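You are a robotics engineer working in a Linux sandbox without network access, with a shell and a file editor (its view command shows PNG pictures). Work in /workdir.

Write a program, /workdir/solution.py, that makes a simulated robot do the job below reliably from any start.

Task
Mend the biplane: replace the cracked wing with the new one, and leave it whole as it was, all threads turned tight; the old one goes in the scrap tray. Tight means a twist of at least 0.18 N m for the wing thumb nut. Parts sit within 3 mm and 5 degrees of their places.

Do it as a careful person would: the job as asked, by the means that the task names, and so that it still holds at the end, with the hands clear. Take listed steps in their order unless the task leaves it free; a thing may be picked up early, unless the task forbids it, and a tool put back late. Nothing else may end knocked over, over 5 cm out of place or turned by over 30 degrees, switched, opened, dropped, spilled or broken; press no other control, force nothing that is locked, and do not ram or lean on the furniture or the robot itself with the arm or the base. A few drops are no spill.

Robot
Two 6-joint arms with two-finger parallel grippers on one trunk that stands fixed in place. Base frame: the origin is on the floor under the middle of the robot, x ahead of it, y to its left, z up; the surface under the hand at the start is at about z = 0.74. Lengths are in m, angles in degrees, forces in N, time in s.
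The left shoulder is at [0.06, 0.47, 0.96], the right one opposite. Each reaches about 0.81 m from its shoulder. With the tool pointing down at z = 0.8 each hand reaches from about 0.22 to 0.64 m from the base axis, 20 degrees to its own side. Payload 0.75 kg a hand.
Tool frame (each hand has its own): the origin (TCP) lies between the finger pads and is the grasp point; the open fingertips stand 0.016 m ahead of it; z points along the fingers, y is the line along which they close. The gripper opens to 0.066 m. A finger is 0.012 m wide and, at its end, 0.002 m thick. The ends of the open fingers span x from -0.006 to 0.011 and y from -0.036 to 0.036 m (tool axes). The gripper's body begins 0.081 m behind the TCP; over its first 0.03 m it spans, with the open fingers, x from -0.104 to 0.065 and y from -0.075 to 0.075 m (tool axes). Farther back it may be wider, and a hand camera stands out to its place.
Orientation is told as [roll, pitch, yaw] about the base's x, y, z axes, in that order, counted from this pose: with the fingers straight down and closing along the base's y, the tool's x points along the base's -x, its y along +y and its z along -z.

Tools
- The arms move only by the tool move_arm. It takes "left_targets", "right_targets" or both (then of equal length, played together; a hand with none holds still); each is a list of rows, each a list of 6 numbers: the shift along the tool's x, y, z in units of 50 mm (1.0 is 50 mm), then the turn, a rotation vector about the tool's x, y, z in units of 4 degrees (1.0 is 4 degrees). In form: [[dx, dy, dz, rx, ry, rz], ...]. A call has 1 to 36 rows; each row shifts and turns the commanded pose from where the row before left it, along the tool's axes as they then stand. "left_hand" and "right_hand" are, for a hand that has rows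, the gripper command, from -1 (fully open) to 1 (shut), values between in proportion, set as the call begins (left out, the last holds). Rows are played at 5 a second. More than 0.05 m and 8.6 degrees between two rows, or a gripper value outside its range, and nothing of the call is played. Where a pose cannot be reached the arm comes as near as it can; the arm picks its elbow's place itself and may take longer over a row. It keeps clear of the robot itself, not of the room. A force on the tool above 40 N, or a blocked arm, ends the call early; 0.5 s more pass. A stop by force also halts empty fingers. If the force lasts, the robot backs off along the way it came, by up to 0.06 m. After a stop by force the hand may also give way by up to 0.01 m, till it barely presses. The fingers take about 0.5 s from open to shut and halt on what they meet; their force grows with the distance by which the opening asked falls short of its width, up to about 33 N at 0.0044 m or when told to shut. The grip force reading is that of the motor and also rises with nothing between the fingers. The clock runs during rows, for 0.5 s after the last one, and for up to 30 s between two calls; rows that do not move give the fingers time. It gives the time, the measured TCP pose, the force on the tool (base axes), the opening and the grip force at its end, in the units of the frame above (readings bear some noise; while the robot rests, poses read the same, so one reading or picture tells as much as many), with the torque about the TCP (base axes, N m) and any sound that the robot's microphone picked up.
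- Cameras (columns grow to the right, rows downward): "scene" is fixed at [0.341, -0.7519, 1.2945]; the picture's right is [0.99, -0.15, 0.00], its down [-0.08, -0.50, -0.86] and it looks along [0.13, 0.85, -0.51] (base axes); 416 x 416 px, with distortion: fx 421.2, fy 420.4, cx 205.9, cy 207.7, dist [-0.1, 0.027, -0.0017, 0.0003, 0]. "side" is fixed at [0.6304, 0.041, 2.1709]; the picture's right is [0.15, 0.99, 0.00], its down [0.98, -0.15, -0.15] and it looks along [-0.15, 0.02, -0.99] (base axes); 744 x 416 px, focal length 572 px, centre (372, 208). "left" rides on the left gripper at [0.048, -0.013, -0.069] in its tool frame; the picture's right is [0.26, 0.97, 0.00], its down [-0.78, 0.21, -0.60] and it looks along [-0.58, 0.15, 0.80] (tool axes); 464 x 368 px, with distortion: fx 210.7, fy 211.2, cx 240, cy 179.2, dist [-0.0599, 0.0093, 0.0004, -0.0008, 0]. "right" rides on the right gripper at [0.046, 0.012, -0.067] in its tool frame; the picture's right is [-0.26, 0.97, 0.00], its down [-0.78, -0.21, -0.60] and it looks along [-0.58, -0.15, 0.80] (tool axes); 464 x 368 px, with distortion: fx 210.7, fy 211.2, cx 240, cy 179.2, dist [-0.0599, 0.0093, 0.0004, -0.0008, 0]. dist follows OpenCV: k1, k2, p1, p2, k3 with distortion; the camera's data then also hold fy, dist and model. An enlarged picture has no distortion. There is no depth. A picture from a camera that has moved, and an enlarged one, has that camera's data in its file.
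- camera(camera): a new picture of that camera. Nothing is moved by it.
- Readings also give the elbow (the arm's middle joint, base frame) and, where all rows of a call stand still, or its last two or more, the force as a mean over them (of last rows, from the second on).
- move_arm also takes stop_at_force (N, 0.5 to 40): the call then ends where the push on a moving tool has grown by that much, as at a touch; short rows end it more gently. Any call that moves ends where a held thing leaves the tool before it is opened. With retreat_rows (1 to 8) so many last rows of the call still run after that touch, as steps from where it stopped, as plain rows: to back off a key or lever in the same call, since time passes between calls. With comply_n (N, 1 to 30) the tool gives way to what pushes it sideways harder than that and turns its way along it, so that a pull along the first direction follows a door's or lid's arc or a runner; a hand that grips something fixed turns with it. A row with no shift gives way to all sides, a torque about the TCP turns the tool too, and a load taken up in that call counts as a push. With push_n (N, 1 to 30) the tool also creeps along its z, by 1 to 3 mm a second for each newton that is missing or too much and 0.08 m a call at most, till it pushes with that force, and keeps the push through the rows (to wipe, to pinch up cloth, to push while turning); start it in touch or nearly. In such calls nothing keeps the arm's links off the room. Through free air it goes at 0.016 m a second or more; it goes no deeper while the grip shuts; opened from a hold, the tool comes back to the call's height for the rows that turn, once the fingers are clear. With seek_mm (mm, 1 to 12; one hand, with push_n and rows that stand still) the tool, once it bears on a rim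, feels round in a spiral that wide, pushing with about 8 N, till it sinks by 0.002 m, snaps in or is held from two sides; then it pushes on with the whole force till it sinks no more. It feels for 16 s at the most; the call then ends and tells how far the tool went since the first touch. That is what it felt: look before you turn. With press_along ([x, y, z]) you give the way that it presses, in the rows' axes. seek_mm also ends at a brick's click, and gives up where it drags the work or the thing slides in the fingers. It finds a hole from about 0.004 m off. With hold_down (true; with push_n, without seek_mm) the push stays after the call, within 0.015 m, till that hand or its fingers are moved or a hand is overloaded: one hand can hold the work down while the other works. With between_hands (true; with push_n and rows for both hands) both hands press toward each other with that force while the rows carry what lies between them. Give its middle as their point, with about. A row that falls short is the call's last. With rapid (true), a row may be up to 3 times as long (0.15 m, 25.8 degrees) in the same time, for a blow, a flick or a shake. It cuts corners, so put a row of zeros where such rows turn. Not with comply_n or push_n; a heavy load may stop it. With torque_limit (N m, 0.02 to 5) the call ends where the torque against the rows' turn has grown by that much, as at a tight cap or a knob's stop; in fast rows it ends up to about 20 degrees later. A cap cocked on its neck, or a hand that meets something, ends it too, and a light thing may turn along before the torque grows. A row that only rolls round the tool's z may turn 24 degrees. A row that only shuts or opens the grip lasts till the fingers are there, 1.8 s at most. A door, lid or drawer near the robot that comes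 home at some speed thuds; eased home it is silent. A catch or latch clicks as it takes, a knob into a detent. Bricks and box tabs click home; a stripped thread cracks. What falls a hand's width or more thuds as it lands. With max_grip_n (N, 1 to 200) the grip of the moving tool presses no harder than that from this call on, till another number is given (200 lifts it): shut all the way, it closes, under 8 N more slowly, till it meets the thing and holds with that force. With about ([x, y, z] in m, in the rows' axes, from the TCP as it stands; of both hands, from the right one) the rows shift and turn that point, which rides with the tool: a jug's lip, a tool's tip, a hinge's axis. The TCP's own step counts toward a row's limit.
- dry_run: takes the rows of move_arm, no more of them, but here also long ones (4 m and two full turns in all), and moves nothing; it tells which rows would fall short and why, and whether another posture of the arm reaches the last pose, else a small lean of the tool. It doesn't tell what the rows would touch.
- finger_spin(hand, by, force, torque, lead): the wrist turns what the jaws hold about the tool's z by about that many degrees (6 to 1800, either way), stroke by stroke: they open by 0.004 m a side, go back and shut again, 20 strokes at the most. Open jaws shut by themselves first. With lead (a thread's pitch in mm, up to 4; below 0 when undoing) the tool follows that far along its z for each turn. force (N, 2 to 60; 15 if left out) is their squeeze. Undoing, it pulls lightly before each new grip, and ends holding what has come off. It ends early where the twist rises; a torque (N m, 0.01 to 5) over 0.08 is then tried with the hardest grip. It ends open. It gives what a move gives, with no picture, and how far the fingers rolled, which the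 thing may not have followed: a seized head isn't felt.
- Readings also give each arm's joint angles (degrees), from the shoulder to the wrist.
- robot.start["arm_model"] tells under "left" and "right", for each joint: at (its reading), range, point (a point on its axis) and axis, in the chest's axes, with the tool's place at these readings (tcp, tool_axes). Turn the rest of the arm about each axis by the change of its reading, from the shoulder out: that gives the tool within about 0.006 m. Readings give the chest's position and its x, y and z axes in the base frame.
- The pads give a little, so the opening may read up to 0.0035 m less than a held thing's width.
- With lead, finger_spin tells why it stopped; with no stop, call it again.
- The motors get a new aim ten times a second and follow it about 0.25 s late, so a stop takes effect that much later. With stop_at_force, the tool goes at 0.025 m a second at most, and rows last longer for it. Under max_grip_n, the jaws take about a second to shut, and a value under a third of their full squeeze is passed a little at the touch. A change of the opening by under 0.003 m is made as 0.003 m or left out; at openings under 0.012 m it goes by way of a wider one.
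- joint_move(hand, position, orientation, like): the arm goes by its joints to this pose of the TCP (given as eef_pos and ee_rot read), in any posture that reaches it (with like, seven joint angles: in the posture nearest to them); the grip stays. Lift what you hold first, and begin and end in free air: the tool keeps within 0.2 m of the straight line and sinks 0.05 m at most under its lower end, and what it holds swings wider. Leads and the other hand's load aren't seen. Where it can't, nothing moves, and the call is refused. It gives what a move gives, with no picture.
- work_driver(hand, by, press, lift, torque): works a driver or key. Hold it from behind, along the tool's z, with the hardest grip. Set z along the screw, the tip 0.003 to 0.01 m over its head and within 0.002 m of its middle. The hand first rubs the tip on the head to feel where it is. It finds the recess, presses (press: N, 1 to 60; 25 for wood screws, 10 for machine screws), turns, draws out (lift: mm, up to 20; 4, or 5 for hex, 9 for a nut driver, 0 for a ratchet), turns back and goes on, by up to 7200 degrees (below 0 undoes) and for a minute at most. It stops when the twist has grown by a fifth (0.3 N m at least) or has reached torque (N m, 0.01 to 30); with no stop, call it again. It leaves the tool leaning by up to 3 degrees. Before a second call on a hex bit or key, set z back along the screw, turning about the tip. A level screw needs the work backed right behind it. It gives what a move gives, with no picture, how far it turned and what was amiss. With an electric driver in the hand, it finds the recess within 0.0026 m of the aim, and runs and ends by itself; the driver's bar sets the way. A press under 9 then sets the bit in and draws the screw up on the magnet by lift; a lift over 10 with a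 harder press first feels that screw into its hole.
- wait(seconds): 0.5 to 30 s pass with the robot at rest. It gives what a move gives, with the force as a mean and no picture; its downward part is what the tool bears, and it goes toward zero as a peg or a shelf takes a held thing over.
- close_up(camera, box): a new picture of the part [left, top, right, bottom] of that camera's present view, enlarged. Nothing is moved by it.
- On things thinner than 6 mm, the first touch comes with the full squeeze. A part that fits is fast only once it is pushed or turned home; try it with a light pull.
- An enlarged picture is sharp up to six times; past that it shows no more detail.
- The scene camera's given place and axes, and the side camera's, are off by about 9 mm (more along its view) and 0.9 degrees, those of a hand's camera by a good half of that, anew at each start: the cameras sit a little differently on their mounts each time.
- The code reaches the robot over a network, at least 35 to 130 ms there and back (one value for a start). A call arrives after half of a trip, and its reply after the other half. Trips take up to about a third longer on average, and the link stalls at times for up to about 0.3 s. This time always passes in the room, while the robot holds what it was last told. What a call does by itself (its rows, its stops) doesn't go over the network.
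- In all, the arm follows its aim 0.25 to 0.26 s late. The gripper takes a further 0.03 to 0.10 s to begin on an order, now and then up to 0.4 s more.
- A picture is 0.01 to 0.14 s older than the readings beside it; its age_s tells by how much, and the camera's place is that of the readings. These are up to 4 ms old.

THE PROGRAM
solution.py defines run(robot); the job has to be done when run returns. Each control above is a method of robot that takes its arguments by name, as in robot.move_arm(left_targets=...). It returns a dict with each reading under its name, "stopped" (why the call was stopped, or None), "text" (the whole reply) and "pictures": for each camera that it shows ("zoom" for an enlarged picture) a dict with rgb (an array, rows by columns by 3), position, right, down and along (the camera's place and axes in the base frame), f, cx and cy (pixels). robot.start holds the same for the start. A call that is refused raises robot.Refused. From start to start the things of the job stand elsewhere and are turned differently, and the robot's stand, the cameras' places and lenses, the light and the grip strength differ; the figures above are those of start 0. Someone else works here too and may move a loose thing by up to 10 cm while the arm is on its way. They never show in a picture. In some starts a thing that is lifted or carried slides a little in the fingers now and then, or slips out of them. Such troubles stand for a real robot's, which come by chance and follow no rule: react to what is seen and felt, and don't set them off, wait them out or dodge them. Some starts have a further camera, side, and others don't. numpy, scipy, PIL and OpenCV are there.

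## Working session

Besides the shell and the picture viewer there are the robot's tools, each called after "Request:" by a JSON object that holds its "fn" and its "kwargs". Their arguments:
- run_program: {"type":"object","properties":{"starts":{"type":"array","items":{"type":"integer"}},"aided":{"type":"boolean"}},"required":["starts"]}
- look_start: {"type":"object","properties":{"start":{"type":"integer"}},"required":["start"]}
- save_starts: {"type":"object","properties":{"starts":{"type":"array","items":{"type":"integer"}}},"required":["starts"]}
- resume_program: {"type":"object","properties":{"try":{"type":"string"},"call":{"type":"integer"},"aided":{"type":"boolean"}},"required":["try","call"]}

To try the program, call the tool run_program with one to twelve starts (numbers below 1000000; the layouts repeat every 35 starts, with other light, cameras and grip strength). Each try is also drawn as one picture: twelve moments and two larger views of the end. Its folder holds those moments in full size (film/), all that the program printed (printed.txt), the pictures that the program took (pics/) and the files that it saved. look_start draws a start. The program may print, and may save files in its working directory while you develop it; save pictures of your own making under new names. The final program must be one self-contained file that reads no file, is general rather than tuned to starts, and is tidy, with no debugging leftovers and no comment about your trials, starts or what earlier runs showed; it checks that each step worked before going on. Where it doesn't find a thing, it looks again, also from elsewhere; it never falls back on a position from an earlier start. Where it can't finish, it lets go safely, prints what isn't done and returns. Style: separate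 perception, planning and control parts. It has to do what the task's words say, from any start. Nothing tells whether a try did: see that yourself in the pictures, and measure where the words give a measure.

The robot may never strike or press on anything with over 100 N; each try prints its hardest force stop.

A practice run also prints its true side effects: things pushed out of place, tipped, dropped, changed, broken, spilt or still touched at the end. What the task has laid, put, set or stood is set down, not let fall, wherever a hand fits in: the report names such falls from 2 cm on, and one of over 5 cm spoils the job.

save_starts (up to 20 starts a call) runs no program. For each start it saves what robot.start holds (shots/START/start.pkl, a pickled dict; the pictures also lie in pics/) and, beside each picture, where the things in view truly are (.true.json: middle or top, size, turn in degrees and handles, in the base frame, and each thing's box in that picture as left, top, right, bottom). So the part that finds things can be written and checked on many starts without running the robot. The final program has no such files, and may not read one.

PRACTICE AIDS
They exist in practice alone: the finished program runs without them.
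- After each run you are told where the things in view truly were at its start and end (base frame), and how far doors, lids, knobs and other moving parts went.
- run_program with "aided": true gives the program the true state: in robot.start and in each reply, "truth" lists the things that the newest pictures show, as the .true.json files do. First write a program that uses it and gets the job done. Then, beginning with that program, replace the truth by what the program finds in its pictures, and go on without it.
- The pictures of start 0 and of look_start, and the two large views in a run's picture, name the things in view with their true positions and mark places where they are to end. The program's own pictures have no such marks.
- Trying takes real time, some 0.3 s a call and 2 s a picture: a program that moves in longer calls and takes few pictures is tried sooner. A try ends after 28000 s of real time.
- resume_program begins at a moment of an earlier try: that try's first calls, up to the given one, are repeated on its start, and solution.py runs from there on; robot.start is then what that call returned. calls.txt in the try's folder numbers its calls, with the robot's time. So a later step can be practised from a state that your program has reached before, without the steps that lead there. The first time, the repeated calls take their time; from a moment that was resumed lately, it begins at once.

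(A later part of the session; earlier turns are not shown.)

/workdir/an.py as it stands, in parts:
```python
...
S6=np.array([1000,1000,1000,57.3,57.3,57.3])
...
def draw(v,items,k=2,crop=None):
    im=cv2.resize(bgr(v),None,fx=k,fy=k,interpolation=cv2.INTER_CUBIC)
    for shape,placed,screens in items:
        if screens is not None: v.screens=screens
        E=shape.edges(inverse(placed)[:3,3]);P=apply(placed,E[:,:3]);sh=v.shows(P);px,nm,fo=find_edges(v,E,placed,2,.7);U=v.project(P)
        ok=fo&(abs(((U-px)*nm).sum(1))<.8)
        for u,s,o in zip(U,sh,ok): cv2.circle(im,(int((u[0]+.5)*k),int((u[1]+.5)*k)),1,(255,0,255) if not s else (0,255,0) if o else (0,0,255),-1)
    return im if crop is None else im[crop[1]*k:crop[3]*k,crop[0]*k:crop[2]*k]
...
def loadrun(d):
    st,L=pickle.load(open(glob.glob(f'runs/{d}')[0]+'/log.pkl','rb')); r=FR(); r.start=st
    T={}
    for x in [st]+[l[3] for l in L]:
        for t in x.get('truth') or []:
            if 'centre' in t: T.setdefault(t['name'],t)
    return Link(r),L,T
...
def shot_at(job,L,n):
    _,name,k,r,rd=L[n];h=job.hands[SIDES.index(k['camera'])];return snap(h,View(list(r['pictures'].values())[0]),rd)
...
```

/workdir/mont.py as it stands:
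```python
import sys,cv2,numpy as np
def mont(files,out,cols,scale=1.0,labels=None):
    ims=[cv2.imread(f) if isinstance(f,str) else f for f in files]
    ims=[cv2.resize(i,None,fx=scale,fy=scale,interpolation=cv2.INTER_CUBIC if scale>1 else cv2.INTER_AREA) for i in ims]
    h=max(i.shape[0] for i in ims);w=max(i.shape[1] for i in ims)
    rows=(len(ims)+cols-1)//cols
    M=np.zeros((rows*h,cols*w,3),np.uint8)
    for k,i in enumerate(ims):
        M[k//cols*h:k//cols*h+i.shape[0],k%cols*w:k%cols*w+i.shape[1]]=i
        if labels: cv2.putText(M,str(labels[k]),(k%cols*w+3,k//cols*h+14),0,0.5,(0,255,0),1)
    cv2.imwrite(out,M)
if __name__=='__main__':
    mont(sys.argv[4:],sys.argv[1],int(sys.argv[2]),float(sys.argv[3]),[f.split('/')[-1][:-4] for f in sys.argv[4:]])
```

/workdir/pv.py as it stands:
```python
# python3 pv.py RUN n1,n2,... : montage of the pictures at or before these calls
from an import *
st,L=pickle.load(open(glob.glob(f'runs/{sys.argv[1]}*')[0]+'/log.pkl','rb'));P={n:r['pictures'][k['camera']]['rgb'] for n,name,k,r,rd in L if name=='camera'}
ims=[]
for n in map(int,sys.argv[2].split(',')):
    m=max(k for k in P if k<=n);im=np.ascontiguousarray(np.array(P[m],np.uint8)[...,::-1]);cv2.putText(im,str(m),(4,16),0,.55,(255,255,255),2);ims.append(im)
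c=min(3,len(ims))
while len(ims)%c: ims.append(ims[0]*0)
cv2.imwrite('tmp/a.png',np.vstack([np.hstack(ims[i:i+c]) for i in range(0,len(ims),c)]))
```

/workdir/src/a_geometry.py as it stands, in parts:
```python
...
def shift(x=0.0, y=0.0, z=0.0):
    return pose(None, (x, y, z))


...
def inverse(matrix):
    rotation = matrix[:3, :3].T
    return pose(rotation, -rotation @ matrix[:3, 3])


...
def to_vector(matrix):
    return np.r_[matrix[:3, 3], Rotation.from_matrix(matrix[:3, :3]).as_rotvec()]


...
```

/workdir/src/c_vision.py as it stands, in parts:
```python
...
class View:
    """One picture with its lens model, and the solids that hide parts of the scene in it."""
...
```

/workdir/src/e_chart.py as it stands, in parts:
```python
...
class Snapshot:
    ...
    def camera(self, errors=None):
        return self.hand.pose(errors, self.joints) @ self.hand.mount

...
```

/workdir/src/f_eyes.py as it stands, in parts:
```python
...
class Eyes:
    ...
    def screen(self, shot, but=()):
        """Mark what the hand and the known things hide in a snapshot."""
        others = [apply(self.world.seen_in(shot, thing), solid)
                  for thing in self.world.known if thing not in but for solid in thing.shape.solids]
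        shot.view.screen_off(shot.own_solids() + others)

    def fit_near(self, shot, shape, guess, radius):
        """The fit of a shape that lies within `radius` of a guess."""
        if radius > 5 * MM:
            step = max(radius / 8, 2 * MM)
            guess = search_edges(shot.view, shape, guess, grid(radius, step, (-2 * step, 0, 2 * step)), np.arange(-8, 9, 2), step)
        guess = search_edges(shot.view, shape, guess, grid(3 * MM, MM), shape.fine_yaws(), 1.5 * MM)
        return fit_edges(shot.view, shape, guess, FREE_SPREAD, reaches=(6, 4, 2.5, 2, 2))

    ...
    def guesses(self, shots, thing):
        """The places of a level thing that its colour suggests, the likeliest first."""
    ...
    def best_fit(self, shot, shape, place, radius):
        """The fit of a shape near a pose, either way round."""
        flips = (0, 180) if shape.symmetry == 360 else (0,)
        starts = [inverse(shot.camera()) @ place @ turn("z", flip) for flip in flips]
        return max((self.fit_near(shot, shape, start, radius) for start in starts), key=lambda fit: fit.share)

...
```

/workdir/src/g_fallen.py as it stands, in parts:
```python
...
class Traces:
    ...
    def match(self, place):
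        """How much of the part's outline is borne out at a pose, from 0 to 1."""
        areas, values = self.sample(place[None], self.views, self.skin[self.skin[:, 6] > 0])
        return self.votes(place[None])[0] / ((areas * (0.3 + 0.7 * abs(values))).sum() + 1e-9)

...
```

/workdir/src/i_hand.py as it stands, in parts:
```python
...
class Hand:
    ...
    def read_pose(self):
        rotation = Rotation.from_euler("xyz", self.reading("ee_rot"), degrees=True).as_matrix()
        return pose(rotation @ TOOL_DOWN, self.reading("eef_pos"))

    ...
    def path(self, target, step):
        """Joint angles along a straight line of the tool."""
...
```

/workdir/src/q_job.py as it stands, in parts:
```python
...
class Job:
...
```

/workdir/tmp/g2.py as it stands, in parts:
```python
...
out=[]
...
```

```bash
cd /workdir && cut -c1-170 runs/052_start110/out.txt | sed -n '70,135p' | grep -v 'no sight'; python3 pv.py 052_start110 21,25,31,33,35,37; cat src/q_job.py src/d_map.py
```

```text
35 facing [(21, np.float64(0.47)), (25, np.float64(0.1))]
35 update upper wing 196 0.91 [-0.12  0.67  1.04 11.4  -4.06  0.46] 138.8
36 move left [398.75  42.42 998.  ] [ 0.11  0.11 -2.55  0.22 -0.08 -0.12] [-9.1, 10.6, -5.3]
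37 guess upper wing [420. -32. 846.] 62 0.0
37 guess upper wing [395.55 -26.8  846.  ] 126 0.94
37 facing [(38, np.float64(0.78)), (29, np.float64(0.17))]
37 update upper wing 126 0.94 [ 0.12  0.9   3.31  9.86 -6.36  0.63] 48.9
37 FOUND biplane [409.73 -17.61 798.  ] 173 0 truth [None, None, None, None]
38 move left [380.59  23.02 998.  ] [-0.69  0.    7.69 -0.55 -0.53  0.07] [10.5, -15.3, 1.9]
39 update upper wing 234 0.97 [ 5.15  3.73 -2.89  9.94 -0.65  0.29] 91.0
39 update upper wing 234 0.97 [ 5.08  3.81 -2.88  9.96 -0.61  0.29] 82.8
40 move left [380.59  23.02 998.  ] [ 0.5  -0.77 -0.71  0.19  0.16  0.02] [8.9, -12.6, 5.4]
41 update upper wing 177 0.93 [10.1   5.14 -3.77 10.8  -1.5   0.5 ] 100.4
41 update upper wing 177 0.93 [10.1   5.14 -3.77 10.8  -1.5   0.5 ] 100.4
41 SETBACK the biplane is not where it was last seen [409.73 -17.61 798.  ]
42 move left [380.59  23.02 998.  ] [ 0.31  0.47  3.37 -0.21 -0.18 -0.12] [7.0, -9.6, 1.4]
43 guess upper wing [408. -24. 846.] 238 0.9
43 facing [(80, np.float64(0.76)), (45, np.float64(0.16))]
43 update upper wing 238 0.9 [-0.03 -0.31 -2.22  9.93 -0.5   0.03] 78.4
43 guess upper wing [383.14 -21.39 846.  ] 238 0.9
43 facing [(80, np.float64(0.76)), (45, np.float64(0.16))]
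43 update upper wing 238 0.9 [-0.03 -0.31 -2.21  9.93 -0.51  0.03] 78.3
43 guess upper wing [432.86 -26.61 846.  ] 127 0.2
43 guess upper wing [460. -28. 846.] 89 0.0
43 guess upper wing [435.14 -25.39 846.  ] 127 0.2
43 guess upper wing [484.86 -30.61 846.  ] 71 0.0
44 move left [380.59  23.02 998.  ] [ 0.38  0.64  5.01 -0.33 -0.28  0.12] [11.1, -16.0, 2.5]
45 guess upper wing [428. -20. 846.] 108 0.46
45 guess upper wing [403.14 -17.39 846.  ] 108 0.46
45 guess upper wing [452.86 -22.61 846.  ] 79 0.0
45 guess upper wing [376. -16. 846.] 93 0.23
45 guess upper wing [351.14 -13.39 846.  ] 78 0.0
45 guess upper wing [400.86 -18.61 846.  ] 108 0.46
46 move left [380.59  23.02 998.  ] [-0.43 -0.68 -0.19  0.12 -0.01 -0.08] [-2.3, 3.1, -4.7]
47 guess upper wing [420. -20. 846.] 127 0.2
47 guess upper wing [395.14 -17.39 846.  ] 226 0.9
47 facing [(88, np.float64(0.74)), (52, np.float64(0.35))]
47 update upper wing 226 0.9 [ 0.08 -0.25 -4.18  9.94 -1.93  0.11] 122.3
47 guess upper wing [444.86 -22.61 846.  ] 107 0.09
47 guess upper wing [368. -16. 846.] 116 0.19
47 guess upper wing [343.14 -13.39 846.  ] 105 0.14
47 guess upper wing [392.86 -18.61 846.  ] 226 0.9
47 facing [(88, np.float64(0.74)), (39, np.float64(0.28))]
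47 update upper wing 226 0.9 [ 0.08 -0.25 -4.18  9.94 -1.93  0.11] 122.3
48 move left [ 363.5    48.05 1070.  ] [-0.03 -0.5   4.08 -0.22 -0.14 -0.08] [11.6, -15.8, 6.7]
49 move left [ 279.9  100.1 1070. ] [ 0.32 -1.26 -1.66  0.09  0.15 -0.05] [1.6, -2.4, -0.4]
51 move left [ 309.9  100.1 1070. ] [ 2.41 -2.35 -3.28  0.27 -0.33 -0.2 ] [2.4, -4.7, 1.8]
53 move left [ 309.9  470.1 1070. ] [ 0.81 -0.53 -5.39 -0.09  0.46  0.18] [-1.0, -0.1, 2.5]
55 move left [ 279.9  470.1 1070. ] [-0.92 -0.42  0.78 -0.04 -0.27  0.19] [4.2, -0.6, 1.5]
57 move right [ 377.73  -55.8  1046.  ] [ 2.41  0.29  0.57 -0.12 -0.03 -0.28] [-5.9, -6.4, -3.5]
58 guess upper wing [420.  16. 846.] 234 0.89
58 facing [(107, np.float64(0.7)), (42, np.float64(0.37))]
58 update upper wing 234 0.89 [ 0.01 -0.04  2.08 -1.35 -0.18 -0.  ] 5.9
58 FOUND biplane [419.17  16.56 798.  ] 174 0 truth [None, None, None, None]
59 move right [ 369.35  -64.62 1070.  ] [ 0.75  1.25  4.21  0.26 -0.18 -0.08] [-4.4, -6.9, -5.5]
60 move right [ 299.9 -469.9 1070. ] [-0.6   1.21 -1.81  0.33 -0.17 -0.11] [1.4, 0.6, 1.9]
61 move left [400.54  40.08 998.  ] [-0.81 -0.5   0.65 -0.2  -0.17 -0.  ] [-6.9, 9.8, -4.8]
63 move left [400.54  40.08 998.  ] [-1.71 -0.33  2.46 -0.32  0.07 -0.24] [4.1, -4.8, -0.7]
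# =============================================================================
# The job
# =============================================================================

ATTEMPTS = 8


class Job:
    def __init__(self, robot):
        self.link, self.kit = Link(robot), Kit()
        self.world = Map(self.kit.things)
        self.hands = [Hand(self.link, self.world, side) for side in SIDES]
        self.eyes = Eyes(self.kit, self.world)
        self.scout = Scout(self.hands, self.eyes)
        self.room = Room(self.world)
        self.handler = Handler(self.kit, self.scout, self.room)
        self.nut_work, self.salvage = NutWork(self.handler), Salvage(self.handler)
        self.worker = self.helper = self.plane_home = None
        self.missing = {}

    def steps(self):
        kit = self.kit
        return [("find the things", self.survey),
                ("bring the plane within reach", self.draw_plane_near),
                ("take off the thumb nut", self.take_off_nut),
                ("take off the upper wing", lambda: self.take_off(kit.upper_wing)),
                ("take off the cabin", lambda: self.take_off(kit.cabin)),
                ("put the cracked wing in the scrap tray", self.scrap_old_wing),
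                ("put on the new wing", lambda: self.put_on(kit.new_wing)),
                ("put on the cabin", lambda: self.put_on(kit.cabin)),
                ("put on the upper wing", lambda: self.put_on(kit.upper_wing)),
                ("put on and tighten the thumb nut", self.put_on_nut),
                ("put the plane back in its place", self.return_plane)]

    def survey(self):
        kit, world = self.kit, self.world
        shots = [shot for hand in self.hands[::-1] for shot in self.scout.tour(hand)]
        for part in kit.mounted():
            world.put(part, np.eye(4), 0.3 * MM, 2.0)
            world.forget(part)
        for thing in (kit.new_wing, kit.plane):
            if not self.scout.search(thing, shots):
                raise Setback(f"the {thing.name} is nowhere to be seen")
        world.known += kit.mounted()
        if not any(self.eyes.locate(shot, kit.tray) for shot in shots) and not self.scout.search(kit.tray, shots):
            raise Setback("the scrap tray is nowhere to be seen")
        self.helper = self.scout.nearer_hand(world.place(kit.tray))
        self.worker, = (hand for hand in self.hands if hand is not self.helper)
        for shot in shots:
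            for thing in (kit.new_wing, kit.plane, kit.tray):
                self.eyes.sight_any(shot, thing)
        self.scout.confirm(self.helper, kit.tray)
        for hand in self.hands:
            self.room.heights[hand] = self.eyes.table_heights([shot for shot in shots if shot.hand is hand])

    def draw_plane_near(self):
        self.scout.confirm(self.worker, self.kit.plane)
        place = self.world.place(self.kit.plane)
        if self.plane_home is None:
            self.plane_home = place
        excess = self.worker.radius(place[:3, 3]) - EASY_REACH
        if excess > 0.008:
            self.nut_work.carry_plane(self.worker, shift(*-excess * self.worker.outward(place[:3, 3])) @ place)
            if self.worker.radius(self.world.place(self.kit.plane)[:3, 3]) > EASY_REACH + 0.012:
                raise Setback("the plane did not come along")

    def plane_is_home(self):
        way = inverse(self.plane_home) @ self.world.place(self.kit.plane)
        return norm(apply(way, PLANE_MIDDLE) - PLANE_MIDDLE) < 0.035 and abs(yaw_of(way)) < 20

    def return_plane(self):
        self.scout.confirm(self.worker, self.kit.plane)
        if not self.plane_is_home():
            self.nut_work.carry_plane(self.worker, self.plane_home)
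            if not self.plane_is_home():
                raise Setback("the plane did not come along")

    def take_off_nut(self):
        kit = self.kit
        for part in (kit.upper_wing, kit.cabin):
            self.room.reserve(self.worker, part, self.world.place(kit.plane)[:3, 3])
        if kit.nut.carrier:
            self.nut_work.undo(self.worker)
        self.take_off(kit.nut)

    def take_off(self, part):
        if self.worker.load is not part and not self.is_clear_of_plane(part):
            self.handler.pick(self.worker, part)
            self.handler.taken_from[part] = None
        if self.worker.load is part:
            self.handler.park(self.worker)

    def is_clear_of_plane(self, part):
        places = [self.world.place(thing)[:2, 3] for thing in (part, self.kit.plane)]
        return norm(places[0] - places[1]) > 0.17

    def is_scrapped(self):
        wing, tray = self.kit.old_wing, self.kit.tray
        corners = apply(inverse(self.world.place(tray)) @ self.world.place(wing), wing.shape.solids[0])
        return wing in self.world.known and (abs(corners[:, :2]) < tray.shape.patch.max(0)).all()

    def scrap_old_wing(self):
        wing, tray, hand = self.kit.old_wing, self.kit.tray, self.helper
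        if not self.is_scrapped():
            if not hand.load and not self.worker.load:
                at_hand = not wing.carrier and self.scout.nearer_hand(self.world.place(wing)) is hand
                self.handler.pick(hand if at_hand else self.worker, wing)
            if self.worker.load:
                hand_over(self.worker, hand, self.eyes)
            self.handler.taken_from[wing] = None
            self.scout.confirm(hand, tray)
            places = [at_height(self.world.place(tray), TRAY_FLOOR + wing.height) @ turn("z", yaw) for yaw in (0, 180)]
            best = self.room.best_tool(hand, [place @ inverse(hand.load_pose) for place in places], but=[tray])
            self.handler.put(hand, places[best], TRAY_FLOOR, within=tray)
        for thing in (tray, wing):
            self.scout.confirm(hand, thing)
        if not self.is_scrapped():
            raise Setback("the cracked wing does not lie in the scrap tray")

    def put_on(self, part):
        if part.carrier:
            return
        if self.worker.load is not part:
            self.handler.pick(self.worker, part, self.handler.seats(part))
        self.handler.mount(self.worker)

    def put_on_nut(self):
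        nut = self.kit.nut
        if not nut.carrier:
            if self.worker.load is not nut:
                self.handler.pick(self.worker, nut)
            self.nut_work.start_thread(self.worker)
        self.nut_work.tighten(self.worker)

    def recover(self, setback):
        """Get ready to try a step again: empty the hands if need be, and find what is missing."""
        if isinstance(setback, Dropped) and not setback.thing.carrier:
            self.world.lose(setback.thing, setback.last_place)
            self.missing[setback.thing] = setback.last_place
        elif type(setback) is Lost:
            self.missing[setback.thing.carrier or setback.thing] = setback.last_place
        for hand in self.hands:
            if type(setback) is not Lost or hand.load and (hand.load.carrier or setback.thing in self.kit.parts):
                self.handler.unload(hand)
        for thing in sorted(self.missing, key=lambda thing: (thing in self.kit.parts, -thing.shape.patch.max())):
            last_place = self.missing[thing]
            if thing in self.kit.parts:
                self.salvage.restore(thing, (self.worker, self.helper), last_place)
            elif thing is self.kit.tray:
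                self.scout.find(thing, last_place, self.helper)
            else:
                self.find_plane(last_place)
            report_found(self, thing)  #DEV
            del self.missing[thing]

    def find_plane(self, last_place):
        """Find the plane after someone else has moved it, and take that as its place."""
        before = self.world.place(self.kit.plane)
        self.scout.find(self.kit.plane, last_place, self.worker)
        if self.plane_home is not None:
            self.plane_home = self.world.place(self.kit.plane) @ inverse(before) @ self.plane_home

    def attempt(self, step):
        setbacks = []
        while len(setbacks) < ATTEMPTS and sum(isinstance(setback, DeadEnd) for setback in setbacks) < 2:
            try:
                if setbacks:
                    self.recover(setbacks[-1])
                return step()
            except Setback as trouble:
                print(f"Setback: {trouble}.")
                trace("SETBACK", trouble, getattr(trouble, "last_place", np.eye(4))[:3, 3] * 1000)  #DEV
                setbacks.append(trouble)
        raise setbacks[-1]

    def withdraw(self):
        """Set down what the hands hold, and take them clear of the work."""
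        for hand in self.hands:
            for _ in range(ATTEMPTS):
                try:
                    self.handler.unload(hand)
                    self.scout.rest(hand)
                    break
                except Setback as trouble:
                    print(f"Setback: {trouble}.")

    def run(self):
        steps = self.steps()
        for number, (name, step) in enumerate(steps):
            if skip(self, number, name): continue  #DEV
            try:
                self.attempt(step)
            except Setback:
                print("Not done: " + "; ".join(name for name, _ in steps[number:]) + ".")
                break
        self.withdraw()


# =============================================================================
# Perception: where the things are, and how far the arms' readings are off
# =============================================================================

SIDES = ("left", "right")
ARM_DOUBT = np.r_[np.radians([0.7, 1.0, 1.2, 2.0, 2.0, 2.0]), [0.0008] * 3, np.radians([0.5, 0.5, 0.5])]
SIGHTING_NOISE = np.r_[[0.00025] * 3, np.radians([0.15, 0.15, 0.1])]
DRIFT_PER_METRE = 0.25


class Map:
    """A Kalman filter over the errors of both arms and the places (x, y, yaw) of the things.

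    The place of a mounted part counts from the thing that carries it.
    """

    def __init__(self, things):
        self.slots = {side: np.arange(12) + 12 * k for k, side in enumerate(SIDES)}
        self.slots.update({thing: np.arange(3) + 24 + 3 * k for k, thing in enumerate(things)})
        self.state = np.zeros(24 + 3 * len(things))
        self.covariance = np.diag(np.r_[ARM_DOUBT, ARM_DOUBT, np.zeros(3 * len(things))] ** 2)
        self.known, self.last_seen_from = [], {}

    def arm_errors(self, side):
        return self.state[self.slots[side]]

    def put(self, thing, place, doubt=0.03, yaw_doubt=15.0):
        """Enter a thing, forgetting what was known of it."""
        slot = self.slots[thing]
        self.state[slot] = place[0, 3], place[1, 3], np.radians(yaw_of(place))
        self.covariance[slot, :] = self.covariance[:, slot] = 0
        self.loosen(thing, doubt, yaw_doubt)
        if thing not in self.known:
            self.known.append(thing)

    def forget(self, thing):
        if thing in self.known:
            self.known.remove(thing)

    def lose(self, thing, last_place):
        """Take a thing out, keeping only which way it last pointed."""
        self.put(thing, last_place)
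        self.forget(thing)

    def loosen(self, thing, doubt, yaw_doubt):
        """The thing may have shifted and turned by about this much."""
        slot = self.slots[thing]
        self.covariance[slot, slot] += np.array([doubt, doubt, np.radians(yaw_doubt)]) ** 2

    def offset(self, thing, state=None):
        x, y, yaw = (self.state if state is None else state)[self.slots[thing]]
        return flat(x, y, 0.0, np.degrees(yaw))

    def place(self, thing, state=None):
        base = self.offset(thing.carrier, state) if thing.carrier else np.eye(4)
        return base @ self.offset(thing, state) @ shift(z=thing.level)

    def seen_in(self, shot, thing, state=None):
        """The thing's pose in the frame of the camera that took a snapshot."""
        state = self.state if state is None else state
        return inverse(shot.camera(state[self.slots[shot.side]])) @ self.place(thing, state)

    def drift(self, shot):
        """An arm's errors change as it goes to another posture."""
        arm, here = self.slots[shot.side], shot.camera(np.zeros(12))
        way = difference(here, self.last_seen_from.get(shot.side, here))
        self.last_seen_from[shot.side] = here
        self.covariance[arm, arm] += (ARM_DOUBT * DRIFT_PER_METRE * (norm(way[:3]) + 0.1 * norm(way[3:]))) ** 2

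    def update(self, shot, thing, fit, most_surprise):
        """Take in a sighting of a level thing, unless it is too far from what was expected."""
        self.drift(shot)
        noise = np.linalg.inv(fit.information + np.eye(6)) + np.diag(SIGHTING_NOISE ** 2)
        involved = np.concatenate([self.slots[key] for key in (shot.side, thing, thing.carrier) if key])

        def miss(state):
            return to_vector(inverse(fit.placed) @ self.seen_in(shot, thing, state))

        state = self.state
        for _ in range(3):
            error, jacobian = miss(state), np.zeros((6, len(state)))
            for k in involved:
                jacobian[:, k] = (miss(state + 1e-6 * np.eye(len(state))[k]) - error) / 1e-6
            innovation = -error - jacobian @ (self.state - state)
            spread = jacobian @ self.covariance @ jacobian.T + noise
            gain = self.covariance @ jacobian.T @ np.linalg.inv(spread)
            state = self.state + gain @ innovation
        surprise = innovation @ np.linalg.solve(spread, innovation)
        trace("update", thing.name, fit.matched, round(fit.share, 2), innovation * S6, round(surprise, 1))  #DEV
        if surprise > most_surprise:
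            return False
        self.state, self.covariance = state, self.covariance - gain @ spread @ gain.T
        return True
```

View /workdir/tmp/a.png

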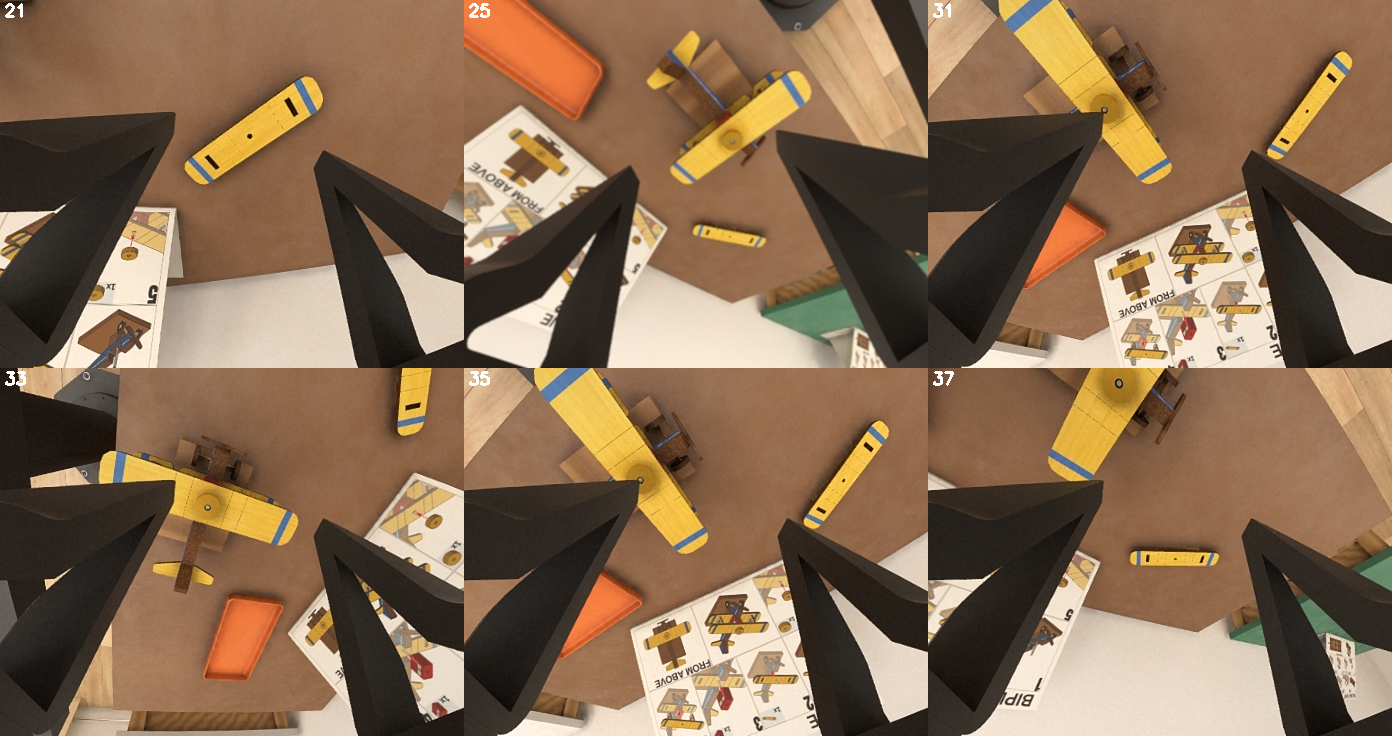

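```bash
cd /workdir && cat src/c_vision.py | sed -n 1,170p; cat > tmp/s1.py <<'EOF'
import sys; sys.path.insert(0,'.')
from an import *
link,L,T=loadrun('052_start110');L={x[0]:x for x in L}
job=Job(link.robot);kit=job.kit
s=shot_at(job,L,21);E=job.eyes
for g in E.guesses([s],kit.new_wing):
  for sl in (0,.025,-.025):
    E.screen(s);f=E.best_fit(s,kit.new_wing.shape,g@shift(x=sl),.016);p=s.camera()@f.placed
    print(sl,f.matched,round(f.share,2),p[:3,3]*1000,p[:3,2])
    for k in range(3):
        f=E.fit_near(s,kit.new_wing.shape,f.placed,0.0);p=s.camera()@f.placed
        print('   ',f.matched,round(f.share,2),p[:3,3]*1000,p[:3,2])
EOF
python3 tmp/s1.py
```

```text
# =============================================================================
# Perception: pictures, and fitting a shape's edges to them
# =============================================================================

PIXEL_NOISE = 0.7
NUDGES = [from_vector(1e-6 * row) for row in np.eye(6)]


class View:
    """One picture with its lens model, and the solids that hide parts of the scene in it."""

    def __init__(self, picture):
        self.rgb = np.asarray(picture["rgb"], np.float32)
        self.height, self.width = self.rgb.shape[:2]
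        self.focal = np.array([picture["f"], picture.get("fy", picture["f"])], float)
        self.centre = np.array([picture["cx"], picture["cy"]], float) - 0.5
        self.distortion = np.array(picture.get("dist", np.zeros(5)), float)
        axes = np.array([picture["right"], picture["down"], picture["along"]], float).T
        self.given = pose(orthonormal(axes), picture["position"])
        self.screens = []
        self._blurred = {}

    def project(self, points):
        """Pixels of points given in the camera's frame."""
        depth = np.maximum(points[..., 2], 1e-3)
        x, y = points[..., 0] / depth, points[..., 1] / depth
        k1, k2, p1, p2, k3 = self.distortion
        r2 = np.minimum(x * x + y * y, 2.5)
        gain = 1 + r2 * (k1 + r2 * (k2 + r2 * k3))
        u = x * gain + 2 * p1 * x * y + p2 * (r2 + 2 * x * x)
        v = y * gain + p1 * (r2 + 2 * y * y) + 2 * p2 * x * y
        return np.stack([u, v], -1) * self.focal + self.centre

    def rays(self):
        """For each pixel, the point that it shows at a depth of one metre."""
        pixels = np.dstack(np.meshgrid(np.arange(self.width), np.arange(self.height))).astype(float)
        points = cv2.undistortPoints((pixels - self.centre).reshape(-1, 1, 2) / self.focal, np.eye(3), self.distortion)
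        return np.dstack([points.reshape(self.height, self.width, 2), np.ones((self.height, self.width))])

    def covered_by(self, solids):
        """Which pixels these solids cover, with some margin."""
        self.screen_off(solids, 3 * MM)
        covered = ~self.shows(self.rays()[1::3, 1::3])
        return cv2.resize(covered.astype(np.float32), (self.width, self.height)) > 0.1

    def blurred(self, sigma):
        if sigma not in self._blurred:
            self._blurred[sigma] = cv2.GaussianBlur(self.rgb, (0, 0), sigma)
        return self._blurred[sigma]

    def colours(self, pixels, sigma):
        image, where = self.blurred(sigma), [pixels[..., 1], pixels[..., 0]]
        return np.stack([map_coordinates(image[..., c], where, order=1, mode="nearest") for c in range(3)], -1)

    def indices(self, pixels):
        return (np.clip(np.rint(pixels[..., 1]), 0, self.height - 1).astype(int),
                np.clip(np.rint(pixels[..., 0]), 0, self.width - 1).astype(int))

    def screen_off(self, solids, margin=1.2 * MM):
        """Take these convex solids, given in the camera's frame, to hide what lies behind them."""
        self.screens = [ConvexHull(corners).equations - (0, 0, 0, margin) for corners in solids]

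    def shows(self, points):
        pixels = self.project(points)
        shown = (pixels > 2).all(-1) & (pixels < (self.width - 3, self.height - 3)).all(-1)
        shown &= (points[..., 2] > 0.01) & (np.linalg.norm(points[..., :2], axis=-1) < 1.6 * points[..., 2])
        short_of_point = 1 - 3 * MM / np.linalg.norm(points, axis=-1)
        for faces in self.screens:
            slope = points @ faces[:, :3].T + 1e-12
            crossing = -faces[:, 3] / slope
            enters = np.where(slope < 0, crossing, 0.0).max(-1)
            leaves = np.where(slope > 0, crossing, 1.0).min(-1)
            shown &= enters >= np.minimum(leaves, short_of_point)
        return shown


def find_edges(view, edges, placed, reach, sigma):
    """Look along each sample's normal for its edge: the pixels, the normals, and which were found."""
    points, rotation = apply(placed, edges[:, :3]), placed[:3, :3]
    pixels = view.project(points)
    tangents = view.project(points + 1e-4 * edges[:, 3:6] @ rotation.T) - pixels
    normals = np.c_[-tangents[:, 1], tangents[:, 0]]
    normals /= np.linalg.norm(normals, axis=1)[:, None] + 1e-12
    sides = view.project(points + 1e-4 * edges[:, 6:9] @ rotation.T) - pixels
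    normals *= np.where((sides * normals).sum(1) < 0, -1.0, 1.0)[:, None]
    steps = np.arange(-reach - 1, reach + 1.01, 0.5)
    profile = (view.colours(pixels[:, None] + steps[:, None] * normals[:, None], sigma) * edges[:, None, 9:12]).sum(-1)
    slope, steps = profile[:, 2:] - profile[:, :-2], steps[1:-1]
    peaks = (slope[:, 1:-1] >= slope[:, :-2]) & (slope[:, 1:-1] >= slope[:, 2:])
    best = 1 + np.argmax(peaks * slope[:, 1:-1] * (1 - 0.3 * (steps[1:-1] / reach) ** 2), 1)
    before, peak, after = (slope[np.arange(len(best)), best + k] for k in (-1, 0, 1))
    offset = steps[best] + 0.25 * np.clip((before - after) / np.minimum(before - 2 * peak + after, -1e-6), -2, 2)
    found = (peak > 3.0 / max(sigma, 1.0)) & (peak >= before) & (peak >= after)
    return pixels + offset[:, None] * normals, normals, found


def shown_edges(view, shape, placed):
    edges = shape.edges(inverse(placed)[:3, 3])
    return edges[view.shows(apply(placed, edges[:, :3]))]


class Fit:
    """A shape's pose in a camera's frame, and how well the picture bears it out along x and along y."""

    def __init__(self, placed, information, edges, matched):
        self.placed, self.information, self.matched = placed, information, int(matched.sum())
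        groups = [abs(edges[:, 3 + axis]) < 0.7 for axis in (0, 1)]
        self.share = min(matched[group].sum() / (group.sum() + 3) for group in groups)
        self.good = self.share > 0.55 and self.matched >= 25


def fit_edges(view, shape, guess, spread, prior=None, reaches=(8, 4, 2.5, 2, 2)):
    """Move a shape, within about `spread` of `prior` in its own axes, till its edges lie on those in the view."""
    prior = guess if prior is None else prior
    stiffness = 1 / np.asarray(spread, float) ** 2
    placed = guess
    for reach in reaches:
        edges = shown_edges(view, shape, placed)
        pixels, normals, found = find_edges(view, edges, placed, reach, 1.5 if reach > 6 else 1.0 if reach > 3 else 0.7)

        def residuals(at):
            return ((view.project(apply(at, edges[:, :3])) - pixels) * normals).sum(1)

        for iteration in range(4):
            error = residuals(placed)
            jacobian = np.stack([(residuals(placed @ nudge) - error) / 1e-6 for nudge in NUDGES], 1)
            scale = max(reach * 0.5 ** (iteration + 1), 0.5)
            weight = found / (1 + (error / scale) ** 2) ** 2 / PIXEL_NOISE ** 2
            information = jacobian.T @ (jacobian * weight[:, None])
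            pull = jacobian.T @ (weight * error) + stiffness * to_vector(inverse(prior) @ placed)
            placed = placed @ from_vector(-np.linalg.solve(information + np.diag(stiffness), pull))
    return Fit(placed, information, edges, found & (abs(residuals(placed)) < 1.0))


def search_edges(view, shape, guess, shifts, yaws=(0.0,), gap=2 * MM):
    """The best of a grid of shifts and yaws of a shape, by the contrast across its edges."""
    edges = shown_edges(view, shape, guess)
    edges = edges[::max(1, len(edges) // 100)]
    size = gap * view.focal[0] / max(norm(guess[:3, 3]), 0.05)
    image = view.blurred(round(max(0.7, 0.4 * size), 1))
    best_score, best = -np.inf, guess
    for yaw in yaws:
        turned = turn("z", yaw)
        points = apply(turned, edges[:, :3])[None] + shifts[:, None]
        across = gap * apply(turned, edges[:, 6:9])
        strong, weak = (image[view.indices(view.project(apply(guess, points + s * across)))] for s in (1, -1))
        scores = np.clip(((strong - weak) * edges[:, 9:12]).sum(-1), -30, 40).sum(1)
        k = int(np.argmax(scores))
        if scores[k] > best_score:
            best_score, best = scores[k], guess @ shift(*shifts[k]) @ turned
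    return best


def grid(radius, step, heights=(0.0,)):
    line = np.arange(-round(radius / step), round(radius / step) + 1) * step
    return np.array([(x, y, z) for x in line for y in line for z in heights])


def find_mount(view, opening, nominal):
    """Where a hand's camera truly sits in its tool's frame, from the outline of the fingers."""
    fingers = Fingers(opening)
    guess = search_edges(view, fingers, inverse(nominal), grid(14 * MM, MM, np.arange(-15, 16, 3) * MM), gap=MM)
    fit = fit_edges(view, fingers, guess, [0.02] * 3 + [0.005] * 3, reaches=(5, 3, 2, 2))
    return inverse(fit.placed)


0 184 0.6 [669.118 260.714 764.493] [-0.049 -0.175  0.983]
    186 0.63 [669.213 260.764 764.585] [-0.083 -0.199  0.977]
    187 0.63 [669.246 260.781 764.572] [-0.097 -0.207  0.974]
    188 0.63 [669.258 260.787 764.563] [-0.101 -0.21   0.973]
0.025 99 0.22 [657.142 278.537 768.581] [-0.041 -0.192  0.981]
    103 0.22 [656.784 278.131 770.627] [-0.069 -0.231  0.97 ]
    102 0.22 [656.82  278.147 770.698] [-0.091 -0.245  0.965]
    102 0.22 [656.889 278.179 770.54 ] [-0.1   -0.249  0.963]
-0.025 114 0.24 [678.421 241.373 769.963] [-0.051 -0.152  0.987]
    128 0.26 [677.508 243.452 770.256] [-0.141 -0.18   0.974]
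    143 0.24 [678.482 243.834 768.69 ] [-0.203 -0.202  0.958]
    138 0.26 [678.857 243.989 768.287] [-0.25  -0.214  0.944]
0 102 0.16 [688.395 224.205 775.02 ] [-0.077 -0.139  0.987]
    113 0.16 [688.388 223.983 773.698] [-0.142 -0.165  0.976]
    115 0.16 [688.684 224.01  772.563] [-0.192 -0.177  0.965]
    113 0.15 [688.807 223.983 771.881] [-0.231 -0.188  0.955]
0.025 136 0.4 [688.266 249.498 751.232] [-0.102  0.133  0.986]
    147 0.4 [688.996 251.409 747.796] [-0.15   0.214  0.965]
    149 0.5 [684.639 252.549 750.84 ] [-0.347  0.238  0.907]
    166 0.54 [678.542 251.964 753.676] [-0.396  0.285  0.873]
-0.025 82 0.13 [697.181 206.017 775.829] [-0.028 -0.176  0.984]
    95 0.13 [698.171 206.311 775.615] [-0.068 -0.204  0.977]
    86 0.13 [697.744 205.942 774.83 ] [-0.085 -0.207  0.975]
    93 0.13 [699.076 206.008 774.123] [-0.099 -0.217  0.971]
```

```bash
cd /workdir && cat > tmp/s2.py <<'EOF'
import sys; sys.path.insert(0,'.')
from an import *
link,L,T=loadrun('052_start110');L={x[0]:x for x in L}
job=Job(link.robot);kit=job.kit;E=job.eyes
for h in job.hands:
    v=View(link.start['pictures'][h.side]);print(h.side,to_vector(inverse(inverse(h.read_pose())@v.given)@h.mount)*S6,v.focal,v.centre,v.distortion)
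ims=[]
s=shot_at(job,L,21)
g=E.guesses([s],kit.new_wing)[0];E.screen(s);f=E.best_fit(s,kit.new_wing.shape,g,.016)
ims.append(draw(s.view,[(kit.new_wing.shape,f.placed,None)],4,(170,60,340,200)))
print(s.camera()@f.placed)
for n in (33,39,43):
    s=shot_at(job,L,n)
    for g in E.guesses([s],kit.plane)[:2]:
        E.screen(s);f=E.best_fit(s,kit.upper_wing.shape,g,.016);p=s.camera()@f.placed;print(n,f.matched,round(f.share,2),p[:3,3]*1000,p[:3,2])
cv2.imwrite('tmp/a.png',ims[0])
EOF
python3 tmp/s2.py
```

```text
left [-3.888  1.832  3.422  0.226 -0.128 -0.102] [210.7 211.2] [239.5 178.7] [-0.06   0.009  0.    -0.001  0.   ]
right [-1.202 -5.722  1.504  0.017  0.098  0.283] [210.7 211.2] [239.5 178.7] [-0.06   0.009  0.    -0.001  0.   ]
[[-0.535 -0.843 -0.049  0.669]
 [ 0.836 -0.52  -0.175  0.261]
 [ 0.122 -0.135  0.983  0.764]
 [ 0.     0.     0.     1.   ]]
33 188 0.89 [405.322  14.183 849.841] [0.012 0.06  0.998]
33 80 0.0 [455.181  10.418 853.289] [0.006 0.009 1.   ]
39 237 0.9 [404.474  14.727 849.419] [0.022 0.068 0.997]
39 90 0.0 [443.25   11.439 851.95 ] [0.005 0.003 1.   ]
43 238 0.9 [404.453  14.318 849.447] [0.02  0.067 0.998]
43 90 0.0 [444.209  10.837 851.692] [0.008 0.005 1.   ]
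```

View /workdir/tmp/a.png

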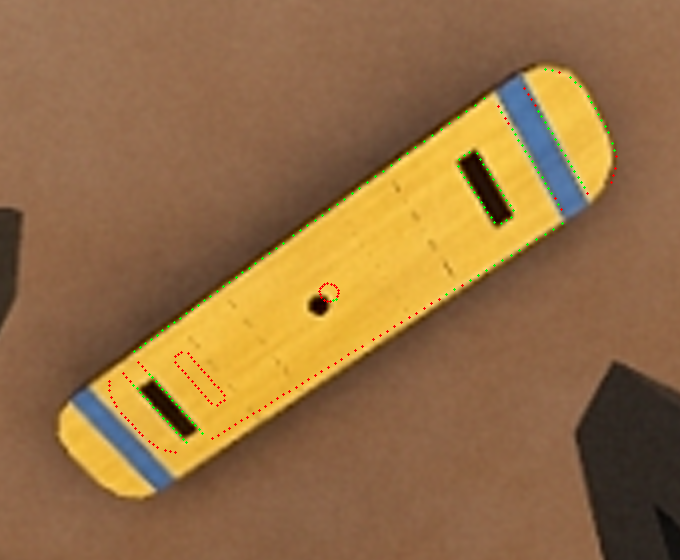

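```bash
cd /workdir && python3 - <<'EOF'
import glob,re,collections
R=collections.defaultdict(list)
for f in sorted(glob.glob('runs/04[0-9]_*/out.txt')+glob.glob('runs/052_*/out.txt')+glob.glob('runs/03[0-9]_*/out.txt')):
    L=[l for l in open(f).read().split('\n') if ' facing ' not in l]
    for a,b in zip(L,L[1:]):
        m=re.match(r'(\d+) guess ([a-z ]+) \[.*\] (\d+) ([\d.]+)',a)
        if m and ' update ' in b and float(m[4])>.55:
            R[m[2]].append(float(m[4]))
            if float(m[4])<.72 and m[2]!='scrap tray' and '052_start110' not in f: print(f,b[:110])
for k,v in R.items(): print(k,len(v),sorted(v)[:12])
EOF
grep -n -B12 -A25 SETBACK runs/052_start114/out.txt | cut -c1-150 | head -70
```

```text
runs/032_start56/out.txt 350 update new wing 144 0.7 [-0.02  0.07  2.51  1.74  0.43 -0.01] 6.9
runs/032_start56/out.txt 358 update new wing 146 0.71 [-0.   -0.   -0.01  1.69 -0.05  0.  ] 2.9
runs/043_start82/out.txt 23 update upper wing 206 0.66 [-0.04 -0.07 -3.71  1.4  -1.83  0.02] 6.4
runs/045_start89/out.txt 24 update upper wing 181 0.67 [-0.01  0.04  0.    0.96 -2.34  0.03] 6.5
runs/045_start95/out.txt 62 update upper wing 111 0.65 [ 0.    0.    0.3   0.76 -0.6   0.  ] 0.7
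upper wing 93 [0.65, 0.66, 0.67, 0.73, 0.75, 0.76, 0.76, 0.76, 0.77, 0.77, 0.77, 0.77]
scrap tray 66 [0.76, 0.81, 0.81, 0.81, 0.81, 0.81, 0.81, 0.81, 0.81, 0.81, 0.83, 0.86]
new wing 47 [0.6, 0.7, 0.71, 0.75, 0.84, 0.9, 0.91, 0.92, 0.92, 0.92, 0.93, 0.93]
biplane 1 [0.85]
345-338 seat upper wing -0.1 [2.1, -1.5, 3.7]
346-340 move left [442.01 117.74 883.85] [-0.48  0.28  1.03 -0.15 -0.16 -0.04] [-1.1, 1.7, -2.1]
347-341 update upper wing 174 0.96 [-0.44  0.33  0.02  0.38  0.14  0.2 ] 1.3
348-341 update biplane 67 0.73 [ 0.66 -0.13 -0.5   0.09 -0.12 -0.15] 2.0
349-341 rise of upper wing 174 0.05214156306099227
350-341 ===== 9 put on and tighten the thumb nut t 510.0
351-342 move left [442.49 117.49 930.  ] [-0.96  0.85 -0.54  0.05  0.05 -0.03] [1.5, -1.5, -1.1]
352-343 move left [531.87 473.18 930.  ] [-0.42  1.3   2.16  0.16 -0.25  0.32] [-5.0, -0.2, -1.5]
353-344 move left [531.87 473.18 877.  ] [-0.08  0.    1.31  0.06 -0.01  0.17] [5.9, 0.3, -0.3]
354-345 update thumb nut 66 0.89 [-0.33  1.05 -0.61 -0.03 -1.27 -5.45] 0.3
355-346 move left [531.66 473.23 782.  ] [ 2.29  0.54  1.14  0.07 -0.29  0.41] [-2.7, -0.6, -1.6]
356-347 no sight thumb nut 0 0.0
357:347 SETBACK the thumb nut is not where it was last seen [531.66 473.23 753.  ]
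358-348 move left [529.37 472.69 930.  ] [ 0.08 -0.37  0.4   0.15  0.11 -0.14] [-2.0, 0.3, -0.7]
359-349 move left [568.55 576.86 930.  ] [ 0.31  1.5  -0.35  0.1  -0.01 -0.04] [-2.0, -1.5, -1.6]
360-350 update upper wing 230 0.89 [-0.6  -0.44 -1.43  0.68 -0.01  0.3 ] 4.9
361-350 update biplane 35 0.84 [ 4.21  8.95 -2.14  0.32 -0.65 -1.92] 9.1
362-350 update scrap tray 77 0.91 [13.21  0.    5.23 -0.22 -0.83  0.71] 15.0
363-350 no sight cracked wing 16 0.2
364-352 move left [421.66 472.46 930.  ] [-1.56  0.74 -0.57  0.14  0.38 -0.02] [3.3, 0.1, 0.7]
365-355 move left [570.01 370.14 930.  ] [-0.6  -0.1   0.57 -0.12 -0.2  -0.11] [-8.3, 1.3, -3.7]
366-357 faces [0.89 0.55]
367-357 refine thumb nut [1.07 0.74 0.72 0.96 1.  ] [ 0.95  5.44 -1.8   2.94  0.85]
368-357 GUESS thumb nut centre [540. 422. 746.] yaw 14 tilt 0 match 1.15 truth [None, None, None]
369-357 level? thumb nut 3 [539.8  423.01 754.55] 754.9 0.3 on stud False
370-357 FOUND thumb nut [539.8  423.01 753.  ] 58 0 truth [None, None, None, None]
371-358 move left [539.8  423.01 930.  ] [ 0.54 -0.61 -0.31 -0.08 -0.17  0.18] [-0.6, 0.3, -2.3]
372-359 move left [539.8  423.01 877.  ] [-2.3   0.13 -1.02  0.08  0.36  0.21] [5.0, -1.1, 0.5]
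373-360 update thumb nut 66 0.89 [ -0.98  -2.35   1.6   -0.11  -0.86 -10.3 ] 1.1
374-361 move left [539.98 421.06 782.  ] [ 3.21 -2.77  0.07  0.   -0.31 -0.27] [-2.9, 0.9, 0.7]
375-362 update thumb nut 66 0.89 [-0.51  0.18  0.07 -0.07  0.3  11.7 ] 0.7
376-363 move left [539.4  420.65 757.  ] [-0.96  0.15 -0.13  0.01  0.07 -0.27] [1.1, 0.9, -0.5]
377-363 servo 0 0 [-0.97  0.05 -0.13] [ 0.01  0.07 -0.27]
378-365 move left [540.46 420.51 777.13] [-0.92  0.08  1.52  0.03 -0.26 -0.09] [0.9, 1.1, -2.6]
379-366 load thumb nut 58 0.66 [ 0.36  0.08  0.34 -0.25  0.09 -0.76]
380-367 move left [541.38 420.43 930.  ] [-0.92  0.54  2.23 -0.2  -0.04 -0.25] [7.4, -0.1, 0.2]
381-368 move left [519.95 126.27 930.  ] [ 0.28  0.01 -4.35 -0.08  0.29 -0.06] [-6.1, 3.7, -1.5]
382-369 move left [527.97 120.28 885.98] [ 0.09  0.4  -4.14  0.01  0.21  0.15] [-11.7, 8.3, -1.6]
```

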